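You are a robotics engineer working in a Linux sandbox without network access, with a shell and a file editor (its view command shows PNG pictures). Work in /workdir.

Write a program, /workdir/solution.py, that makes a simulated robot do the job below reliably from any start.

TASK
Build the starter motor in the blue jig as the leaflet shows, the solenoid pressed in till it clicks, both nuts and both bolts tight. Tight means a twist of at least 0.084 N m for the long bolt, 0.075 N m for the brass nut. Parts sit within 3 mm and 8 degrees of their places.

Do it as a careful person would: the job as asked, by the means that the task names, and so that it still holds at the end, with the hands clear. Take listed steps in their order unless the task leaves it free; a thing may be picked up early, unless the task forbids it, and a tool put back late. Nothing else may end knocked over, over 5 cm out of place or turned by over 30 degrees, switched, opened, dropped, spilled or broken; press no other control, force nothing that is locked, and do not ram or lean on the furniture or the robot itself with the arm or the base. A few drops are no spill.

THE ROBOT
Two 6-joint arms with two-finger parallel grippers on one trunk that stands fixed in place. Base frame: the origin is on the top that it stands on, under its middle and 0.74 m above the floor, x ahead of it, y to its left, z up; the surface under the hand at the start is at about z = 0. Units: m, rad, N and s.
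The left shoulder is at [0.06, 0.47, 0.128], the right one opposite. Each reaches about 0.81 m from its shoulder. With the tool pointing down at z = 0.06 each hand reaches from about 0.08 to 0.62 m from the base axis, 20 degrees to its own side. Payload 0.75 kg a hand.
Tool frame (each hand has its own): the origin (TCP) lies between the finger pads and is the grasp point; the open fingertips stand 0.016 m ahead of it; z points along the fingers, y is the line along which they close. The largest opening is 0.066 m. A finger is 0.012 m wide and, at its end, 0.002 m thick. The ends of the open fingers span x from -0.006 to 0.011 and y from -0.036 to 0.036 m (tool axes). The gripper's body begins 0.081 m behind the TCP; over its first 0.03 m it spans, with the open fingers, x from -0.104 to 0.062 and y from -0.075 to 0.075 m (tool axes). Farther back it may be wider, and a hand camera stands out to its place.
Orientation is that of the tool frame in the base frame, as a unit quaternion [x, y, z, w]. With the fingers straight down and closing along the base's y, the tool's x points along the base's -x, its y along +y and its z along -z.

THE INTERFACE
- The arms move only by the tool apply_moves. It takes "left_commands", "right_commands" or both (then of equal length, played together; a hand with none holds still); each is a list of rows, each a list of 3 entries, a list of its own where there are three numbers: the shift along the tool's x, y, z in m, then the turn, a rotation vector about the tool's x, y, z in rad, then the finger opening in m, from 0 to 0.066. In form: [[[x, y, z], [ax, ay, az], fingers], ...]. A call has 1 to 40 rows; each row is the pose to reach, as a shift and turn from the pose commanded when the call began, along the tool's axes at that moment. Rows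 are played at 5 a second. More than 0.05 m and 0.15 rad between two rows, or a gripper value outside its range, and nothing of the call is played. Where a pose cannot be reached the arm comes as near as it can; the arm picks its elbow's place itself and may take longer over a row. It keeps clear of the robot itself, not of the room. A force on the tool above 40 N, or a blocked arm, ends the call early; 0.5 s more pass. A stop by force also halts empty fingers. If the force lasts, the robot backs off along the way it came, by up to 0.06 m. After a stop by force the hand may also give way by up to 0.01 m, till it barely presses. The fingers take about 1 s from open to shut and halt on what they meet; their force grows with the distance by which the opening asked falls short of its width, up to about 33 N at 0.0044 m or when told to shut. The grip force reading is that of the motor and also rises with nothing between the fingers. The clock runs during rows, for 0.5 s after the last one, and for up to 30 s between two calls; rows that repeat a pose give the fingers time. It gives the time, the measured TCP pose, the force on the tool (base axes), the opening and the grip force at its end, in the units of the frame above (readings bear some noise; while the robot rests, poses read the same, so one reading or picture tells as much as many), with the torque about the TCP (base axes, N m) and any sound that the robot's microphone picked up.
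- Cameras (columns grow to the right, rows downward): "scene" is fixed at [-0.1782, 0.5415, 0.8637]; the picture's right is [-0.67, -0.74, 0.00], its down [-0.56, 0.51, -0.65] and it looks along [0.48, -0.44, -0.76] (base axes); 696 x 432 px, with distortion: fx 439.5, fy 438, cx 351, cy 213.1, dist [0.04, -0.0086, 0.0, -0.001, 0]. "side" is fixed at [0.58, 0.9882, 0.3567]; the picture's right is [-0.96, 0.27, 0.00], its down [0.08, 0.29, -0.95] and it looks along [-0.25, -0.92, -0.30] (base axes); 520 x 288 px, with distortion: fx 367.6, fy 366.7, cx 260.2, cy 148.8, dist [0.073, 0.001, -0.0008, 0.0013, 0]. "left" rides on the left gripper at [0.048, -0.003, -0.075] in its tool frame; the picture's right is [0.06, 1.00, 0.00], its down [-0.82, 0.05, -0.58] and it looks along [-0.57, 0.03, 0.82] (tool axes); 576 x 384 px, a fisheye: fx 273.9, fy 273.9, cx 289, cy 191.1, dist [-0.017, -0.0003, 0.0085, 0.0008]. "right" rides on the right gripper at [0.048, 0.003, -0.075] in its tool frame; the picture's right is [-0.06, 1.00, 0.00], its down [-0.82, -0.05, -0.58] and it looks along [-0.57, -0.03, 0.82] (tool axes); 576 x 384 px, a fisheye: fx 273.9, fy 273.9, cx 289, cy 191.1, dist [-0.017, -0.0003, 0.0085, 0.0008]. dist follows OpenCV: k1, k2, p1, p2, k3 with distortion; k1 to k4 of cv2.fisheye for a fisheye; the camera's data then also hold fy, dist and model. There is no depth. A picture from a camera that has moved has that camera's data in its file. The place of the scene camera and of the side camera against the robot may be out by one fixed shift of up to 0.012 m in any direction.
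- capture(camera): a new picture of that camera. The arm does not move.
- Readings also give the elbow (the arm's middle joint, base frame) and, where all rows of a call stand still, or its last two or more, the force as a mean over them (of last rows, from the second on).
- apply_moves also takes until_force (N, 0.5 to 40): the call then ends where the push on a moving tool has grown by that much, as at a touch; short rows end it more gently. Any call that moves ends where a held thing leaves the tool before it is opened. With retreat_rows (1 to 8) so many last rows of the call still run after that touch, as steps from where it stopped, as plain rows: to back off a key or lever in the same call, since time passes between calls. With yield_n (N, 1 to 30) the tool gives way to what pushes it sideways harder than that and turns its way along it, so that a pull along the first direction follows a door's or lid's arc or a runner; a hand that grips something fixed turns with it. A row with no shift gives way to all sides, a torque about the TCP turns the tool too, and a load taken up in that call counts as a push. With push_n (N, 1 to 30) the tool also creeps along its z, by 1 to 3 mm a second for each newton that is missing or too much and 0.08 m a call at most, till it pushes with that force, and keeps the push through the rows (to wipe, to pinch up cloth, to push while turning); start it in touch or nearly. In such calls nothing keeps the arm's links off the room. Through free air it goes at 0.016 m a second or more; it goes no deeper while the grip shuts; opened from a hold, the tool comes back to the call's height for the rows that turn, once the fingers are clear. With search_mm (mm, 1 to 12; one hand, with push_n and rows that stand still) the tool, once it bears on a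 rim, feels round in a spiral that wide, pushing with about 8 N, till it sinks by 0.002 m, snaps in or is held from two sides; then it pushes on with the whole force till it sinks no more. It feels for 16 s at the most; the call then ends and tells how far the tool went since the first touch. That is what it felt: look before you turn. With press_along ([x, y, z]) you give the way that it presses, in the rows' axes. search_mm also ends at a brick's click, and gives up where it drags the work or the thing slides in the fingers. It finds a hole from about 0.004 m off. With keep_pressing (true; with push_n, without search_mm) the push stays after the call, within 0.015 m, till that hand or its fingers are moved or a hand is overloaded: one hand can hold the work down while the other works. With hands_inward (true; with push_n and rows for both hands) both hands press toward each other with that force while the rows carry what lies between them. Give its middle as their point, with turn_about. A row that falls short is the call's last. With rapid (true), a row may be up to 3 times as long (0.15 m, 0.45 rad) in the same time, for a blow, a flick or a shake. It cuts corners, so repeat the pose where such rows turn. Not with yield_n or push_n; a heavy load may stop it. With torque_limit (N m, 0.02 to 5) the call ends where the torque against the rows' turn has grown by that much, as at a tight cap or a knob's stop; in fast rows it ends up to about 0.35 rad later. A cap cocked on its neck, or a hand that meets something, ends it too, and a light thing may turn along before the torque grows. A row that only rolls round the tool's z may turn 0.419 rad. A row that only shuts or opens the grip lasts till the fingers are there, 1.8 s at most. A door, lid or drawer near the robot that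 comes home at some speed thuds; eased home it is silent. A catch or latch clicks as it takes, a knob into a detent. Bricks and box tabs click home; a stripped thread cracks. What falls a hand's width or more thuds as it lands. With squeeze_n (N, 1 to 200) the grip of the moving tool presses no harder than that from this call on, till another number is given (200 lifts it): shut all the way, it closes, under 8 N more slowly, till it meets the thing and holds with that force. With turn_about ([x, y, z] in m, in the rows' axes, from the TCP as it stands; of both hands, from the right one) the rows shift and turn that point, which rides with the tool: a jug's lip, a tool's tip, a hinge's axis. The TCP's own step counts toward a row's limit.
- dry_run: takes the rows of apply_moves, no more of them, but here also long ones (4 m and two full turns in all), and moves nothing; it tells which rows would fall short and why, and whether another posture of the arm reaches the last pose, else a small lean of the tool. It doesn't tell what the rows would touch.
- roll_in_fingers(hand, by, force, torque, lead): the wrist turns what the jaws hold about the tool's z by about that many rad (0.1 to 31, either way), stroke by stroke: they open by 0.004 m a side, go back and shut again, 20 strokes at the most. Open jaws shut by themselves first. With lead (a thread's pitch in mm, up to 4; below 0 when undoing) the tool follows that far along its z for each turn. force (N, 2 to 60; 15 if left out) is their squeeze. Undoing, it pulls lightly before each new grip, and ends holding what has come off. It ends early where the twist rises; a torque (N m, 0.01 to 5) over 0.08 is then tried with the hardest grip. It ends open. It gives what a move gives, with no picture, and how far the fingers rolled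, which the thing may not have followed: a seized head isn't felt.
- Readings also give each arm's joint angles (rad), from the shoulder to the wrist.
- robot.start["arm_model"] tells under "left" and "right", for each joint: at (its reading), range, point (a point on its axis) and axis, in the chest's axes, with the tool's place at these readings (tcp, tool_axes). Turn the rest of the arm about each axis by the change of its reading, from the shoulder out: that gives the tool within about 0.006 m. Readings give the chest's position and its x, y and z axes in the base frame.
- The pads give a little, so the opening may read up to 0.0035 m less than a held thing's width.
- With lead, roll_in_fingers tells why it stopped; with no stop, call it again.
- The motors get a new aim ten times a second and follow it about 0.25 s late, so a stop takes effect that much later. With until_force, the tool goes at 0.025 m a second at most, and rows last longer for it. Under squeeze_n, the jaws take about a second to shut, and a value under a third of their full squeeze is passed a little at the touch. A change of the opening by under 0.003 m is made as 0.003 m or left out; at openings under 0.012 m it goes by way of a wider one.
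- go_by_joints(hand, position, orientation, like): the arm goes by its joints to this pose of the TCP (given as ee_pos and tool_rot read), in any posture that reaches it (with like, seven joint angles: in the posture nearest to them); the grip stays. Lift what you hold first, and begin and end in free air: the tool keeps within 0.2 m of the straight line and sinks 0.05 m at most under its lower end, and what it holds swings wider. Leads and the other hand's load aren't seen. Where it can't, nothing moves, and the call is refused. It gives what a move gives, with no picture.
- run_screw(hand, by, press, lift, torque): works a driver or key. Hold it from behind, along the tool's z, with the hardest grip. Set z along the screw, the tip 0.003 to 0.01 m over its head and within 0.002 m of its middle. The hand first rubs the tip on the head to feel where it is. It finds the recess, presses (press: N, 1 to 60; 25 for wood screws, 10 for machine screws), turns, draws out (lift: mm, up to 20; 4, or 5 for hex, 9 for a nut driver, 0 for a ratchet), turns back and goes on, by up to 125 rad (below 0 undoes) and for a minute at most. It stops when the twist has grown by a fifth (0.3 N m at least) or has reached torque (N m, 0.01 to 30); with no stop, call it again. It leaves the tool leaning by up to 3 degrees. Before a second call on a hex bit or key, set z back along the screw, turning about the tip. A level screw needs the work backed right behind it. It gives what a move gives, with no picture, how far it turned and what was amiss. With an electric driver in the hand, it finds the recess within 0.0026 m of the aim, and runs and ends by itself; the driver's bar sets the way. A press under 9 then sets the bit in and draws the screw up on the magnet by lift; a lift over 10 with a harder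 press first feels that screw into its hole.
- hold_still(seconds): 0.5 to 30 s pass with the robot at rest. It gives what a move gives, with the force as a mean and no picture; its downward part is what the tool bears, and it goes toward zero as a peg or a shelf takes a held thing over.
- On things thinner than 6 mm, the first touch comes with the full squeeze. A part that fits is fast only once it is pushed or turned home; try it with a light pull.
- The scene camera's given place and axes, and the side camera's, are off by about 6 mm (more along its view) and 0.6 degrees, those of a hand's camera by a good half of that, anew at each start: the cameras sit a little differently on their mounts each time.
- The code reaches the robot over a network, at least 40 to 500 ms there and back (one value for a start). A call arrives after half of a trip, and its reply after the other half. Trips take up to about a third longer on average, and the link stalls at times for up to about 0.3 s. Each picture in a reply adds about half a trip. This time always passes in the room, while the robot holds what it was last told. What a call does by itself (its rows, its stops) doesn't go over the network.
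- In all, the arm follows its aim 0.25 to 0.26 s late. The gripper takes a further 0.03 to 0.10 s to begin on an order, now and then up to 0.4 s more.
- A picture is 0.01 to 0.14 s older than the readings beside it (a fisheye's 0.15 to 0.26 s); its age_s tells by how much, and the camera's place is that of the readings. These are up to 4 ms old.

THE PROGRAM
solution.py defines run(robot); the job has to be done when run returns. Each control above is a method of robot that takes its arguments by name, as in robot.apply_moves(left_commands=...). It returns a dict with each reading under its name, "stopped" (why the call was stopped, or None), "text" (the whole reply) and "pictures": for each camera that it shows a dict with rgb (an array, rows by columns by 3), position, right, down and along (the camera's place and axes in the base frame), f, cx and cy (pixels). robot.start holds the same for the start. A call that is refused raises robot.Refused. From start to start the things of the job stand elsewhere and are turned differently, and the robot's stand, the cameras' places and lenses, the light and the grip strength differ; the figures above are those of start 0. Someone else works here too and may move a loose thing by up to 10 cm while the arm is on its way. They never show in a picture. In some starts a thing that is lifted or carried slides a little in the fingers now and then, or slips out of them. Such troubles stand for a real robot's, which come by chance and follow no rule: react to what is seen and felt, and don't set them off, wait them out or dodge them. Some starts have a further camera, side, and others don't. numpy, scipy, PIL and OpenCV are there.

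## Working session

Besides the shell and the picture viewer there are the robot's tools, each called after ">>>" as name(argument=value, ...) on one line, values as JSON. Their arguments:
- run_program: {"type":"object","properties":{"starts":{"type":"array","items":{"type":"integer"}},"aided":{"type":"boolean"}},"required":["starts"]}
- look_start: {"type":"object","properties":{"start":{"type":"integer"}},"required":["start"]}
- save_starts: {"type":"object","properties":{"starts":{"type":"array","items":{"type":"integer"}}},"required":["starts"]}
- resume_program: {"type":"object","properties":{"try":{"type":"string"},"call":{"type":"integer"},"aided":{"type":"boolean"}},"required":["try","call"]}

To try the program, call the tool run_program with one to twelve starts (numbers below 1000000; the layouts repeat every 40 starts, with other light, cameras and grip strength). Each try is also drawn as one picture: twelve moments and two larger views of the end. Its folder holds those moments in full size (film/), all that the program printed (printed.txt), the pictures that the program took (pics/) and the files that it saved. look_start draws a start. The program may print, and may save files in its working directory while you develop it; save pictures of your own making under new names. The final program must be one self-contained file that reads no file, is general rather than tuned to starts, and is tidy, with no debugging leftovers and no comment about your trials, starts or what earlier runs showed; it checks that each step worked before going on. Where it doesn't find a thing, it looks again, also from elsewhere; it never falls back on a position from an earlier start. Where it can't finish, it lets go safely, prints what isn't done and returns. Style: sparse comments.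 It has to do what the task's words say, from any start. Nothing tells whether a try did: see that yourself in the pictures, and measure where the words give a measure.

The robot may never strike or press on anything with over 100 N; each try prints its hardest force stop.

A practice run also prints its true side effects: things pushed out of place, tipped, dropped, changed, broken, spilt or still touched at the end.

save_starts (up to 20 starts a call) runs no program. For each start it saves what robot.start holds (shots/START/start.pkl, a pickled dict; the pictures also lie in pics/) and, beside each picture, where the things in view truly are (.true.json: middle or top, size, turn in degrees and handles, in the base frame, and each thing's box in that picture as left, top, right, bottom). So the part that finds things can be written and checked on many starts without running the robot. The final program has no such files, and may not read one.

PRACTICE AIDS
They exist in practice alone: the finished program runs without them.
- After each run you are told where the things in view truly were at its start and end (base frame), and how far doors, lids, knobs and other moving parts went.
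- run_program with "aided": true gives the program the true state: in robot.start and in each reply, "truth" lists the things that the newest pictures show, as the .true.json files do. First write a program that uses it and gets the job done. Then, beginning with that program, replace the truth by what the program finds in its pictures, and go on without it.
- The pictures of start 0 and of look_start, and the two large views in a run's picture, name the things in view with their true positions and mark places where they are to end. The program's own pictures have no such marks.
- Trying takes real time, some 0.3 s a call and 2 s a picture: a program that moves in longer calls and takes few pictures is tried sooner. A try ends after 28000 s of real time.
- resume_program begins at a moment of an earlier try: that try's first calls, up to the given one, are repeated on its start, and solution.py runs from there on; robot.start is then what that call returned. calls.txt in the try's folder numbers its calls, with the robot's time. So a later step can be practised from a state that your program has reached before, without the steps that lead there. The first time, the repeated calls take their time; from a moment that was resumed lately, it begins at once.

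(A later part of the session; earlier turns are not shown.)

```bash
cd /workdir; cat src/c_models.py src/d_vision.py
```

```text
PINS = [polar(51.8, 180), polar(51.8, -54.4)]
EARS = [(0, 42), (0, -42)]
SIDE_BORE = (63.9, 0)
STUDS = [(2.1, 15.9), (2.1, -15.9)]
PLANET_PINS = [polar(15.2, a) for a in (90, 210, 330)]
EYE = (63.9 + 2.1, 15.9)


def finger(side):
    """One finger in the tool's axes, with the inner face of its tip at y = 0."""
    def piece(*corners):
        faces = [(x, 0.098 * (16 - z), 0.9 + 24.9 * (16 - max(z, -35)) / 50, z) for x, z in corners]
        return Convex(DARK, [(x, side * y, z) for x, inner, outer, z in faces for y in (inner, outer)])

    knee, back = (17.5, -37), (-22.3, -37)
    return Shape([piece((-3.1, 16), (7.6, 16), knee, back),
                  piece(knee, (25, -44), (26, -49), (23, -53), (-25.5, -53), back),
                  piece((19, -53), (19, -81), (-19, -81), (-19, -53))], 1.2, 1)


def make_fingerp():
    return finger(1)


def make_fingerm():
    return finger(-1)


def make_jig():
    return Shape([
        block(BLUE, -94.8, 105, -65.9, 60, 0, 7.8, rounded=7.9),
        block(BLUE, -65.5, 59.9, -49.4, -40.1, 7.8, 46.3), block(BLUE, -65.5, 59.9, 34.4, 43.7, 7.8, 46.3),
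        block(BLUE, -69.7, 63.9, -55.9, 48.1, 46.3, 53.7, rounded=6), tube(CUT, 28.3, 46.3, 53.7),
        *[Turned(STEEL, [(0, 53.7), (4, 53.7), (4, 59.6), (2.4, 62.4), (0, 62.4)], at) for at in PINS],
        *[tube(STEEL, 6.8, 7.8, 9, at=(x, y)) for x in (-83, 93.2) for y in (-54.1, 48.1)]], 3, 1.5)


def make_nose():
    return Shape([
        tube(STEEL, 24.7, 0, 12), plate(STEEL, [(0, 0, 39.9), *[(x, y, 11.2) for x, y in PINS]], 12, 19.3),
        tube(STEEL, 35.2, 19.3, 56.2), plate(STEEL, [(0, 0, 36.8), (*SIDE_BORE, 29)], 56.2, 66.5),
        *[plate(STEEL, [(x, y, 7.8), (x, y * 0.75, 10.9)], 56.2, 66.5) for x, y in EARS],
        tube(STEEL, 23.7, 40.1, 56.2, at=SIDE_BORE), tube(STEEL, 1.8, 66.5, 70.8, at=(84.9, 0)),
        Turned(CUT, [(0, 0), (16.7, 0), (16.7, 31.5), (22, 31.5), (26.8, 29.8), (26.8, 53.6), (30.5, 53.6),
                     (30.5, 66.5), (0, 66.5)]),
        tube(CUT, 15.2, 57.6, 66.5, at=SIDE_BORE), tube(CUT, 11.8, 41.2, 57.6, at=SIDE_BORE),
        *[tube(CUT, 4.9, 12, 19.3, at=at) for at in PINS], *[tube(CUT, 3.5, 56.2, 66.5, at=at) for at in EARS]])


def make_pinion():
    return Shape([
        tube(DARK, 11.3, 0, 24.8), tube(DARK, 7.8, 24.8, 32.1),
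        Turned(OLIVE, [(0, 32.1), (15.8, 32.1), (19.6, 35.2), (19.6, 55.8), (18.1, 58.3), (0, 58.3)]),
        tube(STEEL, 12.9, 58.3, 76),
        Turned(CUT, [(0, 0), (5.9, 0), (5.9, 73.5), (8, 76), (0, 76)])], 1.5, 0.7)


def make_ring():
    return Shape([
        tube(CREAM, 30, 0, 25), tube(CUT, 27.4, 22, 25), tube(CUT, 24.2, 4.2, 22),
        tube(CUT, 6.5, 0, 4.2)], 1.5, 0.7)


def make_carrier():
    return Shape([
        tube(STEEL, 5.5, 0, 61), tube(STEEL, 21.9, 61, 64.7),
        *[Turned(STEEL, [(0, 64.7), (2.9, 64.7), (2.9, 75.3), (2.9 - 1.2, 75.3 + 1.3), (0, 75.3 + 1.3)], at)
          for at in PLANET_PINS]], 1.2, 0.6)


def make_planet():
    return Shape([tube(DARK, 9.9, 0, 12), Turned(COPPER, [(2.4, 0), (5, 0), (5, 12.4), (2.4, 12.4)]),
                  tube(CUT, 2.4, 0, 13)], 1, 0.5)


def make_bearing():
    return Shape([tube(WHITE, 26.9, 0, 2), tube(WHITE, 10.5, 2, 10.5),
                  Turned(CUT, [(0, 0), (6.8, 0), (6.8, 7.5), (8.1, 10.5), (0, 10.5)])], 1.5, 0.5)


def make_armature():
    return Shape([
        tube(DARK, 5.4, 0, 12.5), tube(STEEL, 5.6, 12.5, 24.5),
        Turned(COPPER, [(0, 24.5), (14.8, 24.5), (19.1, 27.6), (22.1, 33.4), (0, 33.4)]), tube(DARK, 22.2, 33.4, 71.9),
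        Turned(COPPER, [(0, 71.9), (20.1, 71.9), (20.6, 79), (13.9, 87.6), (13.9, 107.2), (0, 107.2)]),
        Turned(STEEL, [(0, 107.2), (3.9, 107.2), (3.9, 119), (4.1, 120), (0, 120)])], 1.5, 0.7)


def make_barrel():
    return Shape([tube(DARK, 32.6, 0, 90, 30.1), tube(DARK, 30.1, 22.9, 68.1, 23.4)], 2, 0.8)


def make_plunger():
    return Shape([Turned(STEEL, [(0, 0), (10.9 - 1.5, 0), (10.9, 1.5), (10.9, 42.5), (10.9 - 1.5, 44), (0, 44)])], 1.2, 0.6)


def make_solenoid():
    return Shape([
        tube(STEEL, 14.4, 0, 6.4, 11.5),
        Turned(GOLD, [(0, 6.4), (26.4 - 1, 6.4), (26.4, 6.4 + 1), (26.4, 62.6), (24.8, 64.8), (0, 64.8)]),
        Turned(DARK, [(0, 64.8), (24.8, 64.8), (24.8, 74.1), (23.4, 75.8), (0, 75.8)]),
        *[tube(DARK, 7.7, 75.8, 79.4, at=at) for at in STUDS],
        *[Turned(COPPER, [(0, 79.4), (3.9, 79.4), (3.9, 96.1), (2.7, 97.7), (0, 97.7)], at) for at in STUDS],
        block(BRASS, 12.8, 12.8 + 1, -3, 3, 75.8, 84.7), tube(CUT, 2.3, 6.4, 11, at=(21.1, 0))], 1.5, 0.7,
        paint=prism(WHITE, [polar(r, a) for r in (24, 40) for a in (-135, -45)], 41, 61.5))


def make_brushes():
    holders = ((OLIVE, 45), (DARK, 135), (OLIVE, 225), (DARK, 315))
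    pigtail = [(21.8, -0.5, 11.9), (21.6, 9.3, 14.8), (13.8, 21.6, 3.7)]
    return Shape([
        tube(OLIVE, 32.8, 0, 2.8, 15.2), tube(DARK, 29.6, -4.2, 0, 26),
        *[block(stuff, 16.8, 27.8, -5.8, 5.8, 2.8, 11.9, degrees=angle) for stuff, angle in holders],
        *[piece for _, angle in holders[:3] for piece in wire(COPPER, 1.3, *apply(rz(angle * DEG), pigtail))],
        block(DARK, 25.3, 39.2, -5.4, 5.4, 4.8, 12.3, degrees=6.7),
        *wire(DARK, 2.6, (39, 5, 9), (44.3, 5.9, 5.8), (47.2, 8, -8.4), (54, 11.7, -12.2)),
        tube(COPPER, 8.5, -15.4, -15.4 + 1.2, 5.3, at=EYE)], 1.5, 0.6)


def make_cover():
    notch = (-30, 55.9)
    return Shape([
        tube(DARK, 35.4, 0, 22.9, 33.3), prism(CUT, [(0, 0), *[polar(60, a) for a in notch]], 0, 22.9),
        *[block(DARK, 33.3, 35.4, 0, side, 0, 22.9, degrees=a) for a, side in zip(notch, (-0.8, 0.8))],
        Turned(DARK, [(0, 22.9), (35.4, 22.9), (35.4, 23.2), (10.1, 25.6), (10.1, 37.5), (0, 37.5)]),
        *[tube(DARK, 7.4, 5.3, 24.5, 4.2, at) for at in EARS]], 1.5, 0.7)


def make_nut():
    return Shape([Turned(BRASS, [(0, 0), (8.4, 0), (8.4, 0.2), (6, 2.5), (0, 2.6)]), hexagon(BRASS, 12.5, 1, 9.1), tube(CUT, 4.1, 0, 9.1)], 0.8, 0.4)


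def make_bolt():
    return Shape([tube(STEEL, 2.5, 0, 125.4), tube(STEEL, 6.7, 125.4, 125.4 + 1.5), hexagon(STEEL, 10.4, 125.4 + 1.5, 134)], 1, 0.5)


def make_palm():
    return Shape([block(DARK, -24, 24, -78, 78, -112, -80), block(DARK, -30, 30, -32, 32, -260, -112),
                  block(DARK, 24, 64, -14, 14, -100, -66), block(DARK, -106, -30, -42, 42, -150, -104)], 12, 4)


def make_rack():
    return Shape([block(WOOD, -30, 30, -115, 115, 0, 42),
                  *[tube(CUT, r, 4, 42, at=(0, y)) for y, r in ((-78, 13), (0, 7), (78, 7))]], 4, 2)


def make_pad():
    return Shape([block(WOOD, -37.7, 37.7, -37.7, 37.7, 0, 23)], 3, 2)


def make_stand():
    return Shape([block(WOOD, -45, 45, -28, 28, 0, 42),
                  *[tube(CUT, 3.5, 4, 42, at=(x, 0)) for x in (-22, 22)]], 3, 1.5)


def make_leaflet():
    return Shape([Convex(WHITE, [(x, y, z) for x, z in ((0, 0), (150, 265), (151, 265), (151, 0)) for y in (-213, 213)])], 12, 8)


@functools.cache
def shape_of(name):
    return globals()['make_' + name]()

# ---------------------------------------------------------------- pictures and model fitting

class Picture:
    def __init__(self, data):
        self.rgb = np.asarray(data['rgb'], np.uint8)
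        self.size = np.array(self.rgb.shape[1::-1])
        self.focal = np.array([data['f'], data.get('fy', data['f'])])
        self.centre = np.array([data['cx'], data['cy']])
        self.dist = np.array(data.get('dist', np.zeros(5)), float)
        self.fisheye = data.get('model') == 'fisheye'
        axes = np.array([data['right'], data['down'], data['along']]).T
        self.given = pose(data['position'], Rotation.from_matrix(axes).as_matrix())
        self.blocked = np.zeros(self.rgb.shape[:2], np.uint8)
        if self.fisheye:
            self.blocked += 1
            cv2.circle(self.blocked, tuple(int(c) for c in self.centre), 280, 0, -1)

    @property
    @functools.lru_cache(5)
    def slopes(self):
        tone = np.sqrt(cv2.GaussianBlur(self.rgb.astype('f4'), (0, 0), 0.7) + 6) * 20
        tone = cv2.transform(tone, np.array([[0.3, 0.5, 0.2], [0.7, 0, -0.7], [-0.4, 0.8, -0.4]], 'f4'))
        return [cv2.Scharr(tone, -1, *d, scale=1 / 32) for d in ((1, 0), (0, 1))]

    @property
    @functools.lru_cache(8)
    def ridges(self):
        """Edge strength (0 to 255), blurred and sharp, for each of eight directions of the normal."""
        gx, gy = self.slopes
        xx, xy, yy = (np.einsum('ijk,ijk->ij', a, b) for a, b in ((gx, gx), (gx, gy), (gy, gy)))
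        maps = np.zeros((2, 8, *xx.shape), np.uint8)
        for i, (c, s) in enumerate(polar(1, 22.5 * i) for i in range(8)):
            across = float(c * c) * xx + float(2 * c * s) * xy + float(s * s) * yy
            g = np.sqrt(np.maximum(2.5 * across - 1.5 * (xx + yy), 0))
            g = (255 * g / (g + 5)).astype(np.uint8)
            maps[:, i] = cv2.GaussianBlur(cv2.dilate(g, None), (0, 0), 1.8), g
        maps[:, :, self.blocked > 0] = maps[:, :, [0, -1]] = maps[:, :, :, [0, -1]] = 40
        return maps

    def strength(self, pixels, normals, sharp):
        """Mean edge strength, 0 to 1, of outlines given as (..., n, 2) pixels."""
        ways = np.round(np.arctan2(normals[..., 1], normals[..., 0]) * 8 / np.pi).astype(int) % 8
        u, v = (np.clip((pixels[..., a] + 0.5).astype(int), 0, self.size[a] - 1) for a in (0, 1))
        return self.ridges[int(sharp)][ways, v, u].mean(-1) / 255

    def pixels(self, points):
        """Pixels of points given in the camera's frame."""
        x, y, z = np.moveaxis(points, -1, 0)
        k = self.dist
        if self.fisheye:
            r = np.maximum(np.hypot(x, y), 1e-9)
            angle = np.minimum(np.arctan2(r, z), 1.5)
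            a2 = angle * angle
            scale = angle * (1 + a2 * (k[0] + a2 * (k[1] + a2 * (k[2] + a2 * k[3])))) / r
            return np.stack([x * scale, y * scale], -1) * self.focal + self.centre
        z = np.maximum(z, 0.4 * np.hypot(x, y) + 1e-9)
        x, y = x / z, y / z
        r2 = np.minimum(x * x + y * y, 1.5)
        scale = 1 + r2 * (k[0] + r2 * (k[1] + r2 * k[4]))
        return np.stack([x * scale + 2 * k[2] * x * y + k[3] * (r2 + 2 * x * x),
                         y * scale + 2 * k[3] * x * y + k[2] * (r2 + 2 * y * y)], -1) * self.focal + self.centre

    def rays(self, pixels):
        """Unit directions of pixels in the camera's frame."""
        want = flat = (np.asarray(pixels, float) - self.centre) / self.focal
        for _ in range(4):
            r = np.maximum(np.linalg.norm(flat, axis=-1, keepdims=True), 1e-9)
            rays = np.concatenate([flat * np.sin(r) / r, np.cos(r)] if self.fisheye else [flat, r * 0 + 1], -1)
            flat = flat + want - (self.pixels(rays) - self.centre) / self.focal
        return unit(rays)

    def shows(self, pixels):
        inside = ((pixels > 2) & (pixels < self.size - 3)).all(-1)
        u, v = np.moveaxis(np.where(inside[..., None], pixels + 0.5, 0).astype(int), -1, 0)
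        return inside & (self.blocked[v, u] == 0)

    def contrast(self, pixels, normals):
        """Strength of the edges that cross the normals at these (n, m, 2) pixels."""
        where = pixels.astype('f4')
        gx, gy = (cv2.remap(g, where, None, cv2.INTER_LINEAR) for g in self.slopes)
        nx, ny = normals.T.astype('f4')[:, :, None, None]
        across, along = gx * nx + gy * ny, gy * nx - gx * ny
        return np.sqrt(np.maximum((across * across - 1.5 * along * along).sum(-1), 0))


def in_sight(picture, shape, M, points, normals, screens):
    """Which surface points of a shape at M (camera frame) the picture shows."""
    seen = picture.shows(picture.pixels(apply(M, points)))
    lifted = points + normals * shape.cell * 1.1
    for other, N in [(shape, M), *screens]:
        k = np.flatnonzero(seen)
        back = inv(N)
        seen[k] = ~other.hides(apply(back @ M, lifted[k]), back[:3, 3])
    return seen


def outline(picture, shape, M, screens=(), most=400):
    """Indices of the shape's edge samples that should show as edges."""
    eye = inv(M)[:3, 3].astype('f4')
    a, b = np.einsum('fij,ij->fi', shape.faces, eye - shape.points)
    k = np.flatnonzero(np.where(shape.crease, (a > 0) | (b > 0), a * b < 0))
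    k = k[picture.shows(picture.pixels(apply(M, shape.points[k])))][:3 * most]
    return k[in_sight(picture, shape, M, shape.points[k], unit(shape.faces[:, k].sum(0)), screens)][:most]


def across_edges(picture, shape, M, k):
    """Pixels of edge samples, the normals there, and how a twist of the shape moves the pixels."""
    points = shape.points[k].astype(float)
    steps = np.r_[np.zeros((1, 3)), np.eye(3) * 1e-5][:, None]
    pixels = picture.pixels(apply(M, points + steps))
    motion = np.moveaxis(pixels[1:] - pixels[0], 0, -1) / 1e-5
    along = unit(np.einsum('npa,na->np', motion, shape.tangents[k]))
    return pixels[0], along[:, ::-1] * [1, -1], np.concatenate([motion, np.cross(points[:, None], motion)], -1)


class Guess:
    """A pose to be fitted, with its spread (m and rad) about a pivot, along the outer frame's axes."""

    def __init__(self, T, place, angle, pivot=(0, 0, 0)):
        self.T = self.prior = T
        A = adjoint(pose(-apply(T, pivot)) @ T)
        self.weight = A.T @ np.diag(np.r_[np.ones(3) / place, np.ones(3) / angle] ** 2) @ A
        self.spread = np.linalg.inv(self.weight)

    def moved(self):
        return untwist(inv(self.prior) @ self.T)


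class Sight:
    """A shape in a picture. Both poses are chains of matrices and guesses, multiplied in order."""

    def __init__(self, picture, camera, shape, place, screens=(), trust=1.0):
        self.picture, self.camera, self.shape, self.place = picture, camera, shape, place
        self.screens, self.trust = screens, trust
        self.k = np.zeros(0, int)

    @staticmethod
    def product(chain):
        T = np.eye(4)
        for link in chain:
            T = T @ (link.T if isinstance(link, Guess) else link)
        return T

    def relative(self):
        return inv(self.product(self.camera)) @ self.product(self.place)

    def levers(self):
        """For each guess, the twist of the shape (own frame) per twist of the guess."""
        back = inv(self.product(self.place))
        for chain, sign in ((self.place, 1), (self.camera, -1)):
            for i, link in enumerate(chain):
                if isinstance(link, Guess):
                    yield link, sign * adjoint(back @ self.product(chain[:i + 1]))

    def choose(self):
        view = inv(self.product(self.camera))
        screens = [(shape, view @ self.product(chain)) for shape, chain in self.screens]
        self.k = outline(self.picture, self.shape, self.relative(), screens)

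    def search(self, reach):
        """Finds the edges within reach pixels of each sample."""
        pixels, normals, motion = across_edges(self.picture, self.shape, self.relative(), self.k)
        self.J = np.einsum('np,npa->na', normals, motion)
        steps = np.arange(-reach - 1, reach + 2.0)
        g = self.picture.contrast(pixels[:, None] + steps[:, None] * normals[:, None], normals)
        a, b, c = g[:, :-2], g[:, 1:-1], g[:, 2:]
        peak = (b > a) & (b >= c)
        self.offsets = steps[1:-1] + peak * 0.5 * (a - c) / np.minimum(a - 2 * b + c, -1e-6)
        self.strength = peak * b * b / (b * b + 16) * np.sqrt(b / (b.max(1, keepdims=True) + 1e-6))

    def pull(self, moved, blur):
        gap = self.offsets - moved[:, None]
        w = self.strength * np.exp(-0.5 * (gap / blur) ** 2)
        total = w.sum(1) + 1e-9
        return (w * gap).sum(1) / total, total / (total + 0.25)

    def match(self):
        """The share of the expected edges that are there, 0 to 1."""
        if len(self.k) < 8:
            return 0.0
        self.search(3)
        return float(np.minimum((self.strength * np.exp(-0.5 * (self.offsets / 0.9) ** 2)).sum(1), 1).mean())


def fit(sights, guesses, blurs=(4, 2.5, 1.5, 1, 0.7)):
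    """Moves the guesses until the model edges lie on the picture's, from coarse to fine."""
    slot = {id(g): slice(6 * i, 6 * i + 6) for i, g in enumerate(guesses)}
    n = 6 * len(guesses)
    for stage, blur in enumerate(blurs):
        rows = []
        for s in sights:
            if stage in (0, 2):
                s.choose()
            if len(s.k) >= 8:
                s.search(int(2.5 * blur + 2))
                A = np.zeros((6, n))
                for guess, lever in s.levers():
                    if id(guess) in slot:
                        A[:, slot[id(guess)]] += lever
                rows.append((s, s.J @ A))
        away = np.concatenate([g.moved() for g in guesses])
        prior = np.zeros((n, n))
        for g in guesses:
            prior[slot[id(g)], slot[id(g)]] = g.weight
        x, H = np.zeros(n), prior
        for _ in range(4):
            H, b = prior.copy(), -prior @ (away + x)
            for s, J in rows:
                gap, w = s.pull(J @ x, blur)
                w = w * s.trust * min(0.5, 60 / len(w)) / (0.15 + 0.3 * blur * blur)
                H += (J.T * w) @ J
                b += J.T @ (w * gap)
            x += np.linalg.solve(H, b)
        spread = np.linalg.inv(H)
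        for g in guesses:
            g.T = g.T @ twist(x[slot[id(g)]])
            g.spread = spread[slot[id(g)], slot[id(g)]]


def hunt(sights, guess, draws=3000):
    """Moves a guess to the best of many poses drawn from its spread."""
    root, rows = np.linalg.cholesky(guess.spread), []
    for s in sights:
        levers = [lever for link, lever in s.levers() if link is guess]
        if levers:
            s.choose()
        if levers and len(s.k) >= 8:
            pixels, normals, motion = across_edges(s.picture, s.shape, s.relative(), s.k[:100])
            rows.append((s.picture, pixels.astype('f4'), normals, (motion @ sum(levers) @ root).astype('f4')))
    if not rows:
        return
    rng = np.random.default_rng(0)
    x = rng.normal(0, 1.3, (draws, 6)).astype('f4')
    x[0] = 0
    for size in (0.5, 0.3, 0.15, 0.07, 0):
        score = sum(len(pixels) * picture.strength(pixels + np.tensordot(x, motion, (1, 2)), normals, size < 0.2)
                    for picture, pixels, normals, motion in rows) / sum(len(row[1]) for row in rows)
        best = x[np.argsort(0.003 * (x * x).sum(1) - score)[:20]]
        x = np.r_[best, best.repeat(draws // 80, 0) + rng.normal(0, size, (draws // 80 * 20, 6))].astype('f4')
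    guess.T = guess.T @ twist(root @ best[0])
```

```bash
cd /workdir; cat src/e_arm.py src/f_room.py
```

```text
# ---------------------------------------------------------------- arms

ELBOW, FOREARM, HAND = np.array([0.0596, 0, 0.3]), 0.3, 0.1997
JOINT_AXES = (2, 1, 1, 2, 1, 2)
JOINT_LOW = np.array([-2.9, -1.5, 0.45, -2.3, 0.25, -2.98])
JOINT_HIGH = np.array([2.9, 1.18, 2.9, 2.3, 2.14, 2.98])
STIFFNESS = np.array([43, 200, 210, 10, 37, 10.0])
PLAY = np.array([1.8, 9, 5.8, 2, 3.6, 1.5]) * MM
DOWN = np.diag([-1.0, 1, -1, 1])
OPEN = 0.066


class Trouble(Exception):
    """A step didn't go as planned."""


def spin(axis, angles):
    T = np.tile(np.eye(4), np.shape(angles) + (1, 1))
    a, b = (axis + 1) % 3, (axis + 2) % 3
    T[..., a, a] = T[..., b, b] = np.cos(angles)
    T[..., b, a] = np.sin(angles)
    T[..., a, b] = -T[..., b, a]
    return T


def links(base, q):
    """The frame after each joint; the last is the tool's."""
    frames, T = [], base
    for j, axis in enumerate(JOINT_AXES):
        T = T @ pose({2: ELBOW, 3: FOREARM * EZ, 5: HAND * EZ}.get(j, 0)) @ spin(axis, q[..., j])
        frames.append(T)
    return frames


def joints_for(T):
    """Joint angles for tool poses in the shoulder's frame; a pose out of reach gives a straight elbow."""
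    x, y, z = np.moveaxis(T[..., :3, 3] - HAND * T[..., :3, 2], -1, 0)
    upper, bend, span = norm(ELBOW), np.arctan2(ELBOW[0], ELBOW[2]), np.sqrt(x * x + y * y + z * z)
    a = np.arccos(np.clip((upper ** 2 + span ** 2 - FOREARM ** 2) / (2 * upper * span), -1, 1))
    b = np.arccos(np.clip((span ** 2 - upper ** 2 - FOREARM ** 2) / (2 * upper * FOREARM), -1, 1))
    waist, shoulder, elbow = np.arctan2(y, x), np.arctan2(np.hypot(x, y), z) - a - bend, b + bend
    M = spin(1, -shoulder - elbow) @ spin(2, -waist) @ T
    return np.stack([waist, shoulder, elbow, np.arctan2(M[..., 1, 2], M[..., 0, 2]),
                     np.arccos(np.clip(M[..., 2, 2], -1, 1)), np.arctan2(M[..., 2, 1], -M[..., 2, 0])], -1)


def slack(q):
    """How far joint angles are from their nearest limit."""
    return np.minimum(q - JOINT_LOW, JOINT_HIGH - q).min(-1)


def jacobian(frames):
    """Twist of the tool, in its own frame, per turn of each joint."""
    back = inv(frames[-1])
    return np.array([adjoint(back @ T)[:, 3 + axis] for T, axis in zip(frames, JOINT_AXES)]).T


def steps_between(poses):
    moves = np.linalg.norm(np.diff(poses[:, :3, 3], axis=0), axis=1)
    cosines = (np.einsum('nij,nij->n', poses[1:, :3, :3], poses[:-1, :3, :3]) - 1) / 2
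    return moves, np.arccos(np.clip(cosines, -1, 1))


class Arm:
    """One arm. Poses are true ones: the readings, corrected by what the cameras have shown."""

    def __init__(self, robot, name):
        self.robot, self.name, self.side = robot, name, 1 if name == 'left' else -1
        self.shoulder = pose(np.add(robot.start['chest position'], (0.06, 0.47 * self.side, 0)))
        self.base = self.fitted = self.shoulder
        self.zero, self.tip = np.zeros(6), np.eye(4)
        self.read(robot.start)
        self.aim, self.aimed, self.opening = self.reading, self.q, OPEN
        self.mount = inv(self.reading) @ Picture(robot.start['pictures'][name]).given
        self.sag, self.play, self.doubt = np.array([0, -9, -7, 0, -3, 0]) * MM, PLAY.copy(), 3.0
        self.adrift, self.sighted = True, None
        self.held, self.grip, self.width, self.held_gap, self.load = None, None, 0.0, 0.0, 0.0

    def read(self, reply):
        def get(key):
            return np.array(reply[f'{self.name}_{key}'], float)

        self.reading = pose(get('ee_pos'), Rotation.from_quat(get('tool_rot')).as_matrix())
        q = get('joint angles')[[0, 1, 3, 4, 5, 6]] * np.where(np.array(JOINT_AXES) == 2, -self.side, 1)
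        frames = links(self.shoulder, q)
        self.q = q + np.linalg.pinv(jacobian(frames)[:3], 0.05) @ (inv(frames[-1]) @ self.reading)[:3, 3]
        self.gap, self.force, self.torque = float(get('finger_gap')), get('wrist_force'), get('torque')
        self.squeeze = float(get('grip_force'))

    def frames(self, q):
        frames = links(self.base, q + self.zero)
        return frames[:-1] + [frames[-1] @ self.tip]

    @property
    def tool(self):
        return self.frames(self.q)[-1]

    def solve(self, T):
        return joints_for(inv(self.base) @ T @ inv(self.tip)) - self.zero

    def correct(self, tool):
        """Takes this as the tool's true pose, for moves nearby."""
        self.base, self.sighted = tool @ inv(self.tool) @ self.base, self.q

    def forget(self):
        self.base, self.sighted = self.fitted, None

    def hold(self, thing, grip, width, weight):
        self.held, self.grip, self.width, self.held_gap = thing, grip, width, self.gap
        self.load, self.doubt = weight, self.doubt + 1

    def release(self):
        thing = self.held
        thing.T = self.part
        self.held, self.load = None, 0.0
        return thing

    @property
    def part(self):
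        """The pose of the held part."""
        return self.tool @ self.grip

    @property
    def foot(self):
        return self.part[:3, 3]

    def line(self, T, step=0.012):
        """Joint angles along the straight line from the tool to T."""
        start = self.tool
        move = untwist(inv(start) @ T)
        n = int(max(norm(move[:3]) / step, norm(move[3:]) / (step * 8))) + 1
        path = self.solve(np.array([start @ twist(move * (i + 1) / n) for i in range(n)]))
        if slack(path).min() < -0.06 or np.abs(np.diff(np.r_[[self.q], path], axis=0)).max() > 0.6:
            raise Trouble(f"the {self.name} arm can't reach along that line")
        return path

    def give(self, q, force):
        """How far the joints' aims must lead for the tool to exert this force."""
        frames = self.frames(q)
        return jacobian(frames)[:3].T @ (force @ frames[-1][:3, :3]) / STIFFNESS

    def _paced(self, path, speed):
        """One set of joint angles per row, at this speed, slowing toward the end."""
        path = np.r_[[self.q], path]
        fine = np.concatenate([np.linspace(a, b, int(np.abs(b - a).max() / 0.02) + 1, endpoint=False)
                               for a, b in zip(path, path[1:])] + [path[-1:]])
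        moves, turns = steps_between(links(self.shoulder, fine)[-1])
        rows = np.r_[0, np.cumsum(np.max([moves / (0.2 * speed), turns / min(0.135, 3 * speed),
                                          np.abs(np.diff(fine, axis=0)).max(1) / 0.2], 0) + 1e-9)]
        marks = np.linspace(0, rows[-1], int(rows[-1]) + 2)
        if rows[-1] > 0.5:
            marks = np.r_[marks[:-1], marks[-1] - marks[1] * np.array([0.45, 0.12, 0])]
        return np.array([np.interp(marks, rows, column) for column in fine.T]).T

    def follow(self, path, speed=0.2, free=True):
        """Plays a joint path, leading each joint by its friction; in free air, learns from how it ends."""
        points = self._paced(np.array(path), speed)
        ways, way = [], np.zeros(6)
        for i, step in enumerate(np.diff(points, axis=0)):
            ahead = points[min(i + 6, len(points) - 1)] - points[i]
            way = np.where((np.abs(ahead) > 0.0004) & (ahead * step > 0), np.sign(step), way)
            ways.append(way)
        borne = np.linspace(self.give(points[0], self.load * EZ), self.give(points[-1], self.load * EZ), len(ways))
        idle = np.clip((self.aimed - self.q - self.sag - borne[0]) / self.play, -0.6, 0.6)
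        ways = np.array(ways)
        aims = points[1:] + self.sag + borne + self.play * np.where(ways == 0, idle, ways)
        whole = self._send(aims)
        self.doubt += 0.03 + min(1.0, 2 * np.abs(points[-1] - points[0]).max() ** 2)
        if whole and free:
            way = way * (np.abs(points[-1] - points[max(0, len(points) - 7)]) > 0.0004)
            surprise = np.clip(self.aimed - self.q - self.sag - borne[-1] - self.play * way, -0.03, 0.03) * (way != 0)
            gain = self.doubt / (self.doubt + 1)
            self.sag, self.doubt = self.sag + gain * surprise, gain
            far = np.abs(points[-1] - points[0]) > 0.008
            self.play = np.clip(self.play + 0.06 * (1 - gain) * surprise * way * far, 0.6 * PLAY, 1.5 * PLAY)
        return whole

    def _send(self, aims, **limits):
        aims = np.r_[[self.aimed], aims]
        moves, turns = steps_between(links(self.shoulder, aims)[-1])
        parts = np.maximum(moves / 0.046, turns / 0.14).astype(int) + 1
        aims = np.concatenate([np.linspace(a, b, n + 1)[1:] for a, b, n in zip(aims, aims[1:], parts)])
        for batch in np.array_split(aims, -(-len(aims) // 40)):
            poses = links(self.shoulder, batch)[-1]
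            rows = [[xi[:3].tolist(), xi[3:].tolist(), self.opening] for xi in map(untwist, inv(self.aim) @ poses)]
            reply = self.call('apply_moves', **{f'{self.name}_commands': rows}, **limits)
            self.aim, self.aimed = poses[-1], batch[-1]
            if reply['stopped'] or 'short' in reply['text']:
                self.lose_aim()
                return False
        return True

    def call(self, control, **arguments):
        try:
            reply = getattr(self.robot, control)(**arguments)
        except self.robot.Refused as refusal:
            raise Trouble(f'a move was refused: {refusal}') from None
        self.read(reply)
        if self.held and (self.gap < max(self.held_gap - 0.004, 0.0008) or 'left the tool' in reply['text']):
            thing = self.release()
            thing.lost = True
            self.lose_aim()
            raise Trouble(f'the {thing.name} slipped out of the fingers')
        return reply

    def lose_aim(self, aimed=None):
        """After a stop the motors keep their lead, but their aims are known only roughly."""
        self.aimed = self.q + self.sag + self.give(self.q, self.load * EZ) if aimed is None else aimed
        self.aim, self.adrift, self.doubt = links(self.shoulder, self.aimed)[-1], True, self.doubt + 1

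    def find_aim(self):
        """In free air, makes the robot's commanded pose a known one again."""
        if self.adrift:
            self.aimed = np.clip(self.aimed, JOINT_LOW, JOINT_HIGH)
            aim = links(self.shoulder, self.aimed)[-1]
            self.call('go_by_joints', hand=self.name, position=aim[:3, 3].tolist(),
                      orientation=Rotation.from_matrix(aim[:3, :3]).as_quat().tolist(),
                      like=np.insert(self.aimed * np.where(np.array(JOINT_AXES) == 2, -self.side, 1), 2, 0).tolist())
            self.aim, self.adrift = aim, False

    def go(self, T, speed=0.1, within=None, free=True):
        """Moves the tool straight to T, with up to three corrections to come within that distance."""
        whole = self.follow(self.line(T), speed, free)
        for _ in range(3 if within and whole else 0):
            miss = untwist(inv(self.tool) @ T)
            if norm(miss[:3]) + 0.03 * norm(miss[3:]) > within:
                whole = self.follow(self.line(T), 0.03)
        return whole

    def hover(self, T, within=0.0007):
        """Brings the held part to a pose nearby."""
        for _ in range(4):
            if norm(untwist(inv(T) @ self.part) * [1, 1, 0.5, 0.04, 0.04, 0.02]) > within:
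                self.go(T @ inv(self.grip), 0.03)

    def press(self, force, rows=12):
        """Bears straight down with this force until the hand is next moved; tells whether something clicked."""
        still = {f'{self.name}_commands': [[[0, 0, 0], [0, 0, 0], self.opening]] * rows}
        reply = self.call('apply_moves', **still, push_n=force, press_along=(-self.aim[2, :3]).tolist(), keep_pressing=True)
        return 'snap' in reply['text'] or 'click' in reply['text']

    def roll(self, to, step=0.4, **limits):
        """Turns the last joint alone to this angle; tells whether it got there."""
        angle = to - self.aimed[5]
        rows = [[[0, 0, 0], [0, 0, a], self.opening] for a in np.linspace(0, angle, int(abs(angle) / step) + 2)[1:].tolist()]
        if self.call('apply_moves', **{f'{self.name}_commands': rows}, **limits)['stopped']:
            self.lose_aim(np.r_[self.aimed[:5], self.q[5]])
            return False
        self.aim, self.aimed = self.aim @ rz(angle), np.r_[self.aimed[:5], to]
        return True

    def relax(self, opening, **limits):
        """Moves the fingers while the joints' aims go to where friction holds the arm best."""
        self.opening = min(opening, OPEN)
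        self._send((self.q + self.sag)[None], **limits)

    def back_off(self, T):
        """Leaves for T after a call that has shifted the commanded pose by itself."""
        self.go(T, 0.06, free=False)
        self.lose_aim()

    def set_fingers(self, opening, **limits):
        self.opening = min(opening, OPEN)
        self._send(self.aimed[None], **limits)

    def picture(self):
        return Picture(self.robot.capture(camera=self.name)['pictures'][self.name])


# ---------------------------------------------------------------- the room and routes through it

POSTS = np.array([(0, 0, 0.03, 0.065), *[(-0.17 * z, 0, z, 0.045) for z in np.arange(0.09, 0.7, 0.05)],
                  *[(0.06, y, z, r) for y in (-0.47, 0.47) for z, r in ((-0.13, 0.19), (0.05, 0.085), (0.11, 0.08))]])
HAND_BALLS = np.array([(0, 0, -0.01, 0.04), (0, 0.03, -0.05, 0.04), (0, -0.03, -0.05, 0.04), (0, 0.05, -0.095, 0.04),
                       (0, -0.05, -0.095, 0.04), (0.04, 0, -0.085, 0.035), (-0.065, 0, -0.125, 0.06),
                       (0, 0, -0.14, 0.05), (0, 0, -0.2, 0.055)])
UPPER_ARM = np.array([(0, 0, 0.19), (0, 0, 0.25), (0, 0, 0.3)])
LOWER_ARM = np.array([(0, 0, z) for z in np.linspace(0, 0.3, 7)])
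LINK_RADIUS = 0.06
PAD, PAD_HALF, TIP = 0.0014, 0.007, 0.0178


class Thing:
    def __init__(self, name, T, lost=False):
        self.name, self.shape, self.T, self.lost = name, shape_of(name), T, lost
        self.seated = self.covered = self.examined = False

    @property
    def middle(self):
        return apply(self.T, self.shape.middle)


def thinned(points, size):
    return points[np.unique(np.floor(points / size), axis=0, return_index=True)[1]]


@functools.cache
def finger_points():
    shape = shape_of('fingerp')
    points = np.r_[shape.points, shape.skin]
    tip = points[:, 2] > -0.008
    pad = [(x, y, z) for x in np.linspace(PAD - PAD_HALF, PAD + PAD_HALF, 5) for y in (0, 0.003) for z in TIP - np.arange(3) * 0.0035]
    return np.r_[pad, thinned(points[tip], 0.0035), thinned(points[~tip], 0.009)]


def hand_points(gap):
    """Points on the hand in the tool's axes, each with the room that it needs."""
    finger, palm = finger_points() + gap / 2 * EY, shape_of('palm').skin
    return np.r_[finger, finger * [1, -1, 1], palm], np.r_[np.zeros(2 * len(finger)), np.full(len(palm), 0.006)]


def link_points(frames):
    return np.concatenate([apply(frames[1], UPPER_ARM), apply(frames[2], LOWER_ARM)], -2)


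class Room:
    """Both arms and all that is known to stand around them."""

    def __init__(self, robot):
        self.robot, self.things = robot, []
        self.arms = [Arm(robot, name) for name in ('left', 'right')]
        self.floor, self.wall = 0.155, np.array([1, 0, 0, 0.68])
        self.posts, self.errors, self.rng = POSTS, np.zeros(42), np.random.default_rng(0)

    def other(self, arm):
        return self.arms[arm is self.arms[0]]

    def named(self, name):
        return [t for t in self.things if t.name == name]

    def learn(self, views):
        """Fits the joints' zeros, both ends of each arm and the trunk's place to the true tool poses of these views."""
        prior = np.repeat([0.012, 0.035, 0.003, 0.003, 0.003, 0.004] * 2, 3)
        prior = np.r_[prior, 0.02, 0.02, 0.001, 0.001, 0.001, 0.05] ** -2
        for arm in self.arms:
            arm.forget()
        for _ in range(3):
            H, b = np.diag(prior), -prior * self.errors
            for view in views:
                arm, A = view.arm, np.zeros((6, 42))
                frames, first = arm.frames(view.q), 18 * self.arms.index(arm)
                back = inv(frames[-1])
                A[:, first:first + 18] = np.c_[jacobian(frames), adjoint(back @ arm.base), np.eye(6)]
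                A[:, 36:], miss = adjoint(back), untwist(back @ view.tool.T)
                weight = np.linalg.inv(view.tool.spread + np.diag([0.0007] * 3 + [0.003] * 3) ** 2)
                weight /= max(1, miss @ weight @ miss / 30) ** 0.5
                H, b = H + A.T @ weight @ A, b + A.T @ weight @ miss
            self.errors += np.linalg.solve(H, b)
            trunk = twist(self.errors[36:])
            for arm, x in zip(self.arms, self.errors[:36].reshape(2, 18)):
                arm.base = arm.fitted = trunk @ arm.shoulder @ twist(x[6:12])
                arm.zero, arm.tip = x[:6].copy(), twist(x[12:])
        self.posts = np.c_[apply(trunk, POSTS[:, :3]), POSTS[:, 3]]

    def balls(self, arm, q):
        """The arm at q, with what it holds, as rows of x, y, z and radius."""
        frames = arm.frames(q)
        joints = link_points(frames)
        balls = [np.c_[joints, np.full(len(joints), LINK_RADIUS)],
                 np.c_[apply(frames[-1], HAND_BALLS[:, :3]), HAND_BALLS[:, 3]]]
        if arm.held:
            balls.append([[*apply(frames[-1] @ arm.grip, arm.held.shape.middle), arm.held.shape.radius]])
        return np.concatenate(balls)

    def clearance(self, arm, q, gap, most=0.02, skip=(), balls=None, load=True):
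        """The free room around the arm in each of the postures q, up to most."""
        frames = arm.frames(np.atleast_2d(q))
        points, radii = hand_points(gap)
        if arm.held and load:
            skin = apply(arm.grip, thinned(arm.held.shape.skin, 0.008))
            points, radii = np.r_[points, skin], np.r_[radii, np.zeros(len(skin))]
        points = np.concatenate([apply(frames[-1], points), link_points(frames)], 1).astype('f4')
        radii = np.r_[radii, np.full(points.shape[1] - len(radii), LINK_RADIUS)].astype('f4')
        free = np.minimum(np.minimum(points[..., 2] - self.floor, self.wall[3] - points @ self.wall[:3]) - radii, most).min(1)
        other = self.other(arm)
        balls = np.r_[self.posts, self.balls(other, other.q) if balls is None else balls]
        coarse = np.concatenate([apply(frames[-1], HAND_BALLS[:, :3]), link_points(frames)], 1)
        sizes = np.r_[HAND_BALLS[:, 3], np.full(coarse.shape[1] - len(HAND_BALLS), LINK_RADIUS)]
        near = np.linalg.norm(coarse[:, :, None] - balls[:, :3], axis=-1) - sizes[:, None] - balls[:, 3]
        for ball in np.flatnonzero(near.min((0, 1)) < most + 0.1):
            k = np.flatnonzero(near[..., ball].min(1) < most + 0.1)
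            away = np.linalg.norm(points[k] - balls[ball, :3].astype('f4'), axis=-1) - radii - balls[ball, 3]
            free[k] = np.minimum(free[k], away.min(1))
        low, high = points.min(1) - LINK_RADIUS - most, points.max(1) + LINK_RADIUS + most
        for thing in self.things:
            shape, middle = thing.shape, thing.middle
            k = np.flatnonzero(((middle + shape.radius > low) & (middle - shape.radius < high)).all(1) & (free > -0.004))
            if thing is arm.held or thing in skip or thing.covered or thing.lost or not len(k):
                continue
            local = apply(inv(thing.T).astype('f4'), points[k])
            rough = np.maximum(shape.low.astype('f4') - local, local - shape.high.astype('f4')).max(-1) - radii
            i, j = np.nonzero(rough < free[k, None])
            if len(i):
                np.minimum.at(free, k[i], shape.distance(local[i, j], most + radii[j].max()) - radii[j])
        return free

    def lift(self, thing):
        """How far a thing has to rise to come out of whatever it stands in."""
        near = [t for t in self.things if t is not thing and not t.lost and norm(t.middle - thing.middle) < 0.2]
        skin = apply(thing.T, thinned(thing.shape.skin, 0.004))
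        for rise in np.arange(0.02, 0.14, 0.005):
            if all(t.shape.distance(apply(inv(t.T), skin + rise * EZ), 0.005).min() > 0.004 for t in near):
                break
        return rise + 0.01

    def route(self, arm, goal, level, margin=0.02):
        """A joint path to the goal that keeps clear of everything; if level, the tool keeps its slant."""
        gap, ends = max(arm.gap, arm.opening) if not arm.held else arm.gap, np.array([arm.q, goal])
        tight = self.clearance(arm, ends, gap, margin)
        tools = arm.frames(ends)[-1]

        def levelled(q):
            if not level:
                return q
            T = arm.frames(q)[-1]
            up = T[:, :3, :3] @ tools[1, 2, :3]
            T[:, :3, :3] = Rotation.from_rotvec(unit(np.cross(up, EZ)) * np.arccos(np.clip(up[:, 2:], -1, 1))).as_matrix() @ T[:, :3, :3]
            return np.clip(arm.solve(T), JOINT_LOW + 0.02, JOINT_HIGH - 0.02)

        def passes(q):
            T = arm.frames(q)[-1]
            away = np.linalg.norm(T[:, None, :3, 3] - tools[:, :3, 3], axis=-1)
            need = np.minimum((np.minimum(0.7 * tight, tight - 0.002) + 0.2 * away).min(1), margin - 1e-4)
            return (self.clearance(arm, q, gap, margin) >= need) & ((T[:, 2, :3] @ tools[1, 2, :3] > 0.99) | (not level))

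        def leg(a, b):
            """The postures from a to b, or None if that way isn't free."""
            q = levelled(np.linspace(a, b, int(np.abs((b - a) * [1, 1, 1, 0.5, 0.5, 0.3]).max() / 0.03) + 2))
            smooth = np.abs(np.diff(np.r_[[a], q, [b]], axis=0)).max() < 0.4
            return q if smooth and (len(q) < 8 or passes(q[2::4]).all()) and passes(q).all() else None

        nodes, known = ends, {(0, 1): leg(*ends)}
        if known[0, 1] is not None:
            return np.r_[known[0, 1], [goal]]
        for spread in (0.3, 0.6, 1.0, 1.0):
            share = np.clip(self.rng.uniform(-0.3, 1.3, (60, 1)), 0, 1)
            fresh = ends[0] + share * (ends[1] - ends[0]) + self.rng.normal(0, spread, (60, 6)) * [0.3, 0.3, 0.4, 0.3, 0.4, 0.3]
            fresh[:, 1] -= spread * self.rng.uniform(0, 0.7, 60)
            exits = [arm.solve(shift(z=up) @ T @ shift(z=-back)) for T in tools
                     for up, back in ((0, 0.06 * spread), (0.1 * spread, 0.1 * spread), (0.15 * spread, 0))]
            fresh = levelled(np.clip(np.r_[fresh, exits], JOINT_LOW + 0.05, JOINT_HIGH - 0.05))
            nodes = np.r_[nodes, fresh[passes(fresh)]]
            cost = np.linalg.norm((nodes[:, None] - nodes) * [1, 1, 1, 0.5, 0.5, 0.3], axis=-1) ** 1.1 + 0.05
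            for _ in range(60):
                for (i, j), way in known.items():
                    cost[i, j] = cost[j, i] = 0 if way is None else cost[i, j]
                before = dijkstra(cost, indices=0, return_predecessors=True)[1]
                if before[1] < 0:
                    break
                path = [1]
                while path[0]:
                    path.insert(0, before[path[0]])
                for pair in zip(path, path[1:]):
                    if pair not in known:
                        known[pair] = leg(*nodes[list(pair)])
                    if known[pair] is None:
                        break
                else:
                    return np.concatenate([known[pair] for pair in zip(path, path[1:])] + [[goal]])
        if level:
            return self.route(arm, goal, False, margin)
        raise Trouble(f'no free way for the {arm.name} arm')

    def travel(self, arm, goal, speed=0.22):
        if np.abs(goal - arm.q).max() > 0.01:
            if arm.adrift and self.clearance(arm, arm.q, arm.gap, 0.01)[0] > 0.008:
                with contextlib.suppress(Trouble):
                    arm.find_aim()
            level = bool(arm.held) and arm.tool[2, :3] @ arm.frames(goal)[-1][2, :3] > 0.985
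            path = self.route(arm, goal, level)
            for piece in np.array_split(path, 2 if arm.held and len(path) > 12 else 1):
                if not arm.follow(piece, speed) and np.abs(piece[-1] - arm.q).max() > 0.08:
                    raise Trouble(f'the {arm.name} arm was stopped on its way')

    def visit(self, arm, postures, balls=None):
        """Brings the open hand to the first of these postures that has room; tells whether it could."""
        batches = np.array_split(postures, len(postures) // 25 + 1)
        free = (q[self.clearance(arm, q, OPEN, 0.03, balls=balls) > 0.025] for q in batches if len(q))
        for q in itertools.islice((q[0] for q in free if len(q)), 4):
            with contextlib.suppress(Trouble):
                self.travel(arm, q)
                return True
        return False

    def rise(self, arm):
        """Lifts a low hand straight up or back, where it has room for that."""
        for T in (shift(z=0.1) @ arm.tool, shift(z=0.05) @ arm.tool @ shift(z=-0.05), arm.tool @ shift(z=-0.06)):
            with contextlib.suppress(Trouble):
                if arm.tool[2, 3] > 0.18 or self.clearance(arm, arm.line(T)[1:], arm.gap, 0.005).min() > 0.002 and arm.go(T):
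                    return

    def park(self, arm):
        self.travel(arm, np.array([-0.2 * arm.side, -0.45, 1.9, 0, 1.3, 0]))

    def make_way(self, arm, postures):
        """Parks the other arm if it stands near any of these postures."""
        other = self.other(arm)
        theirs, mine = self.balls(other, other.q), np.concatenate([self.balls(arm, q) for q in postures])
        if (np.linalg.norm(mine[:, None, :3] - theirs[:, :3], axis=-1) - mine[:, 3:] - theirs[:, 3]).min() < 0.03:
            self.park(other)
```

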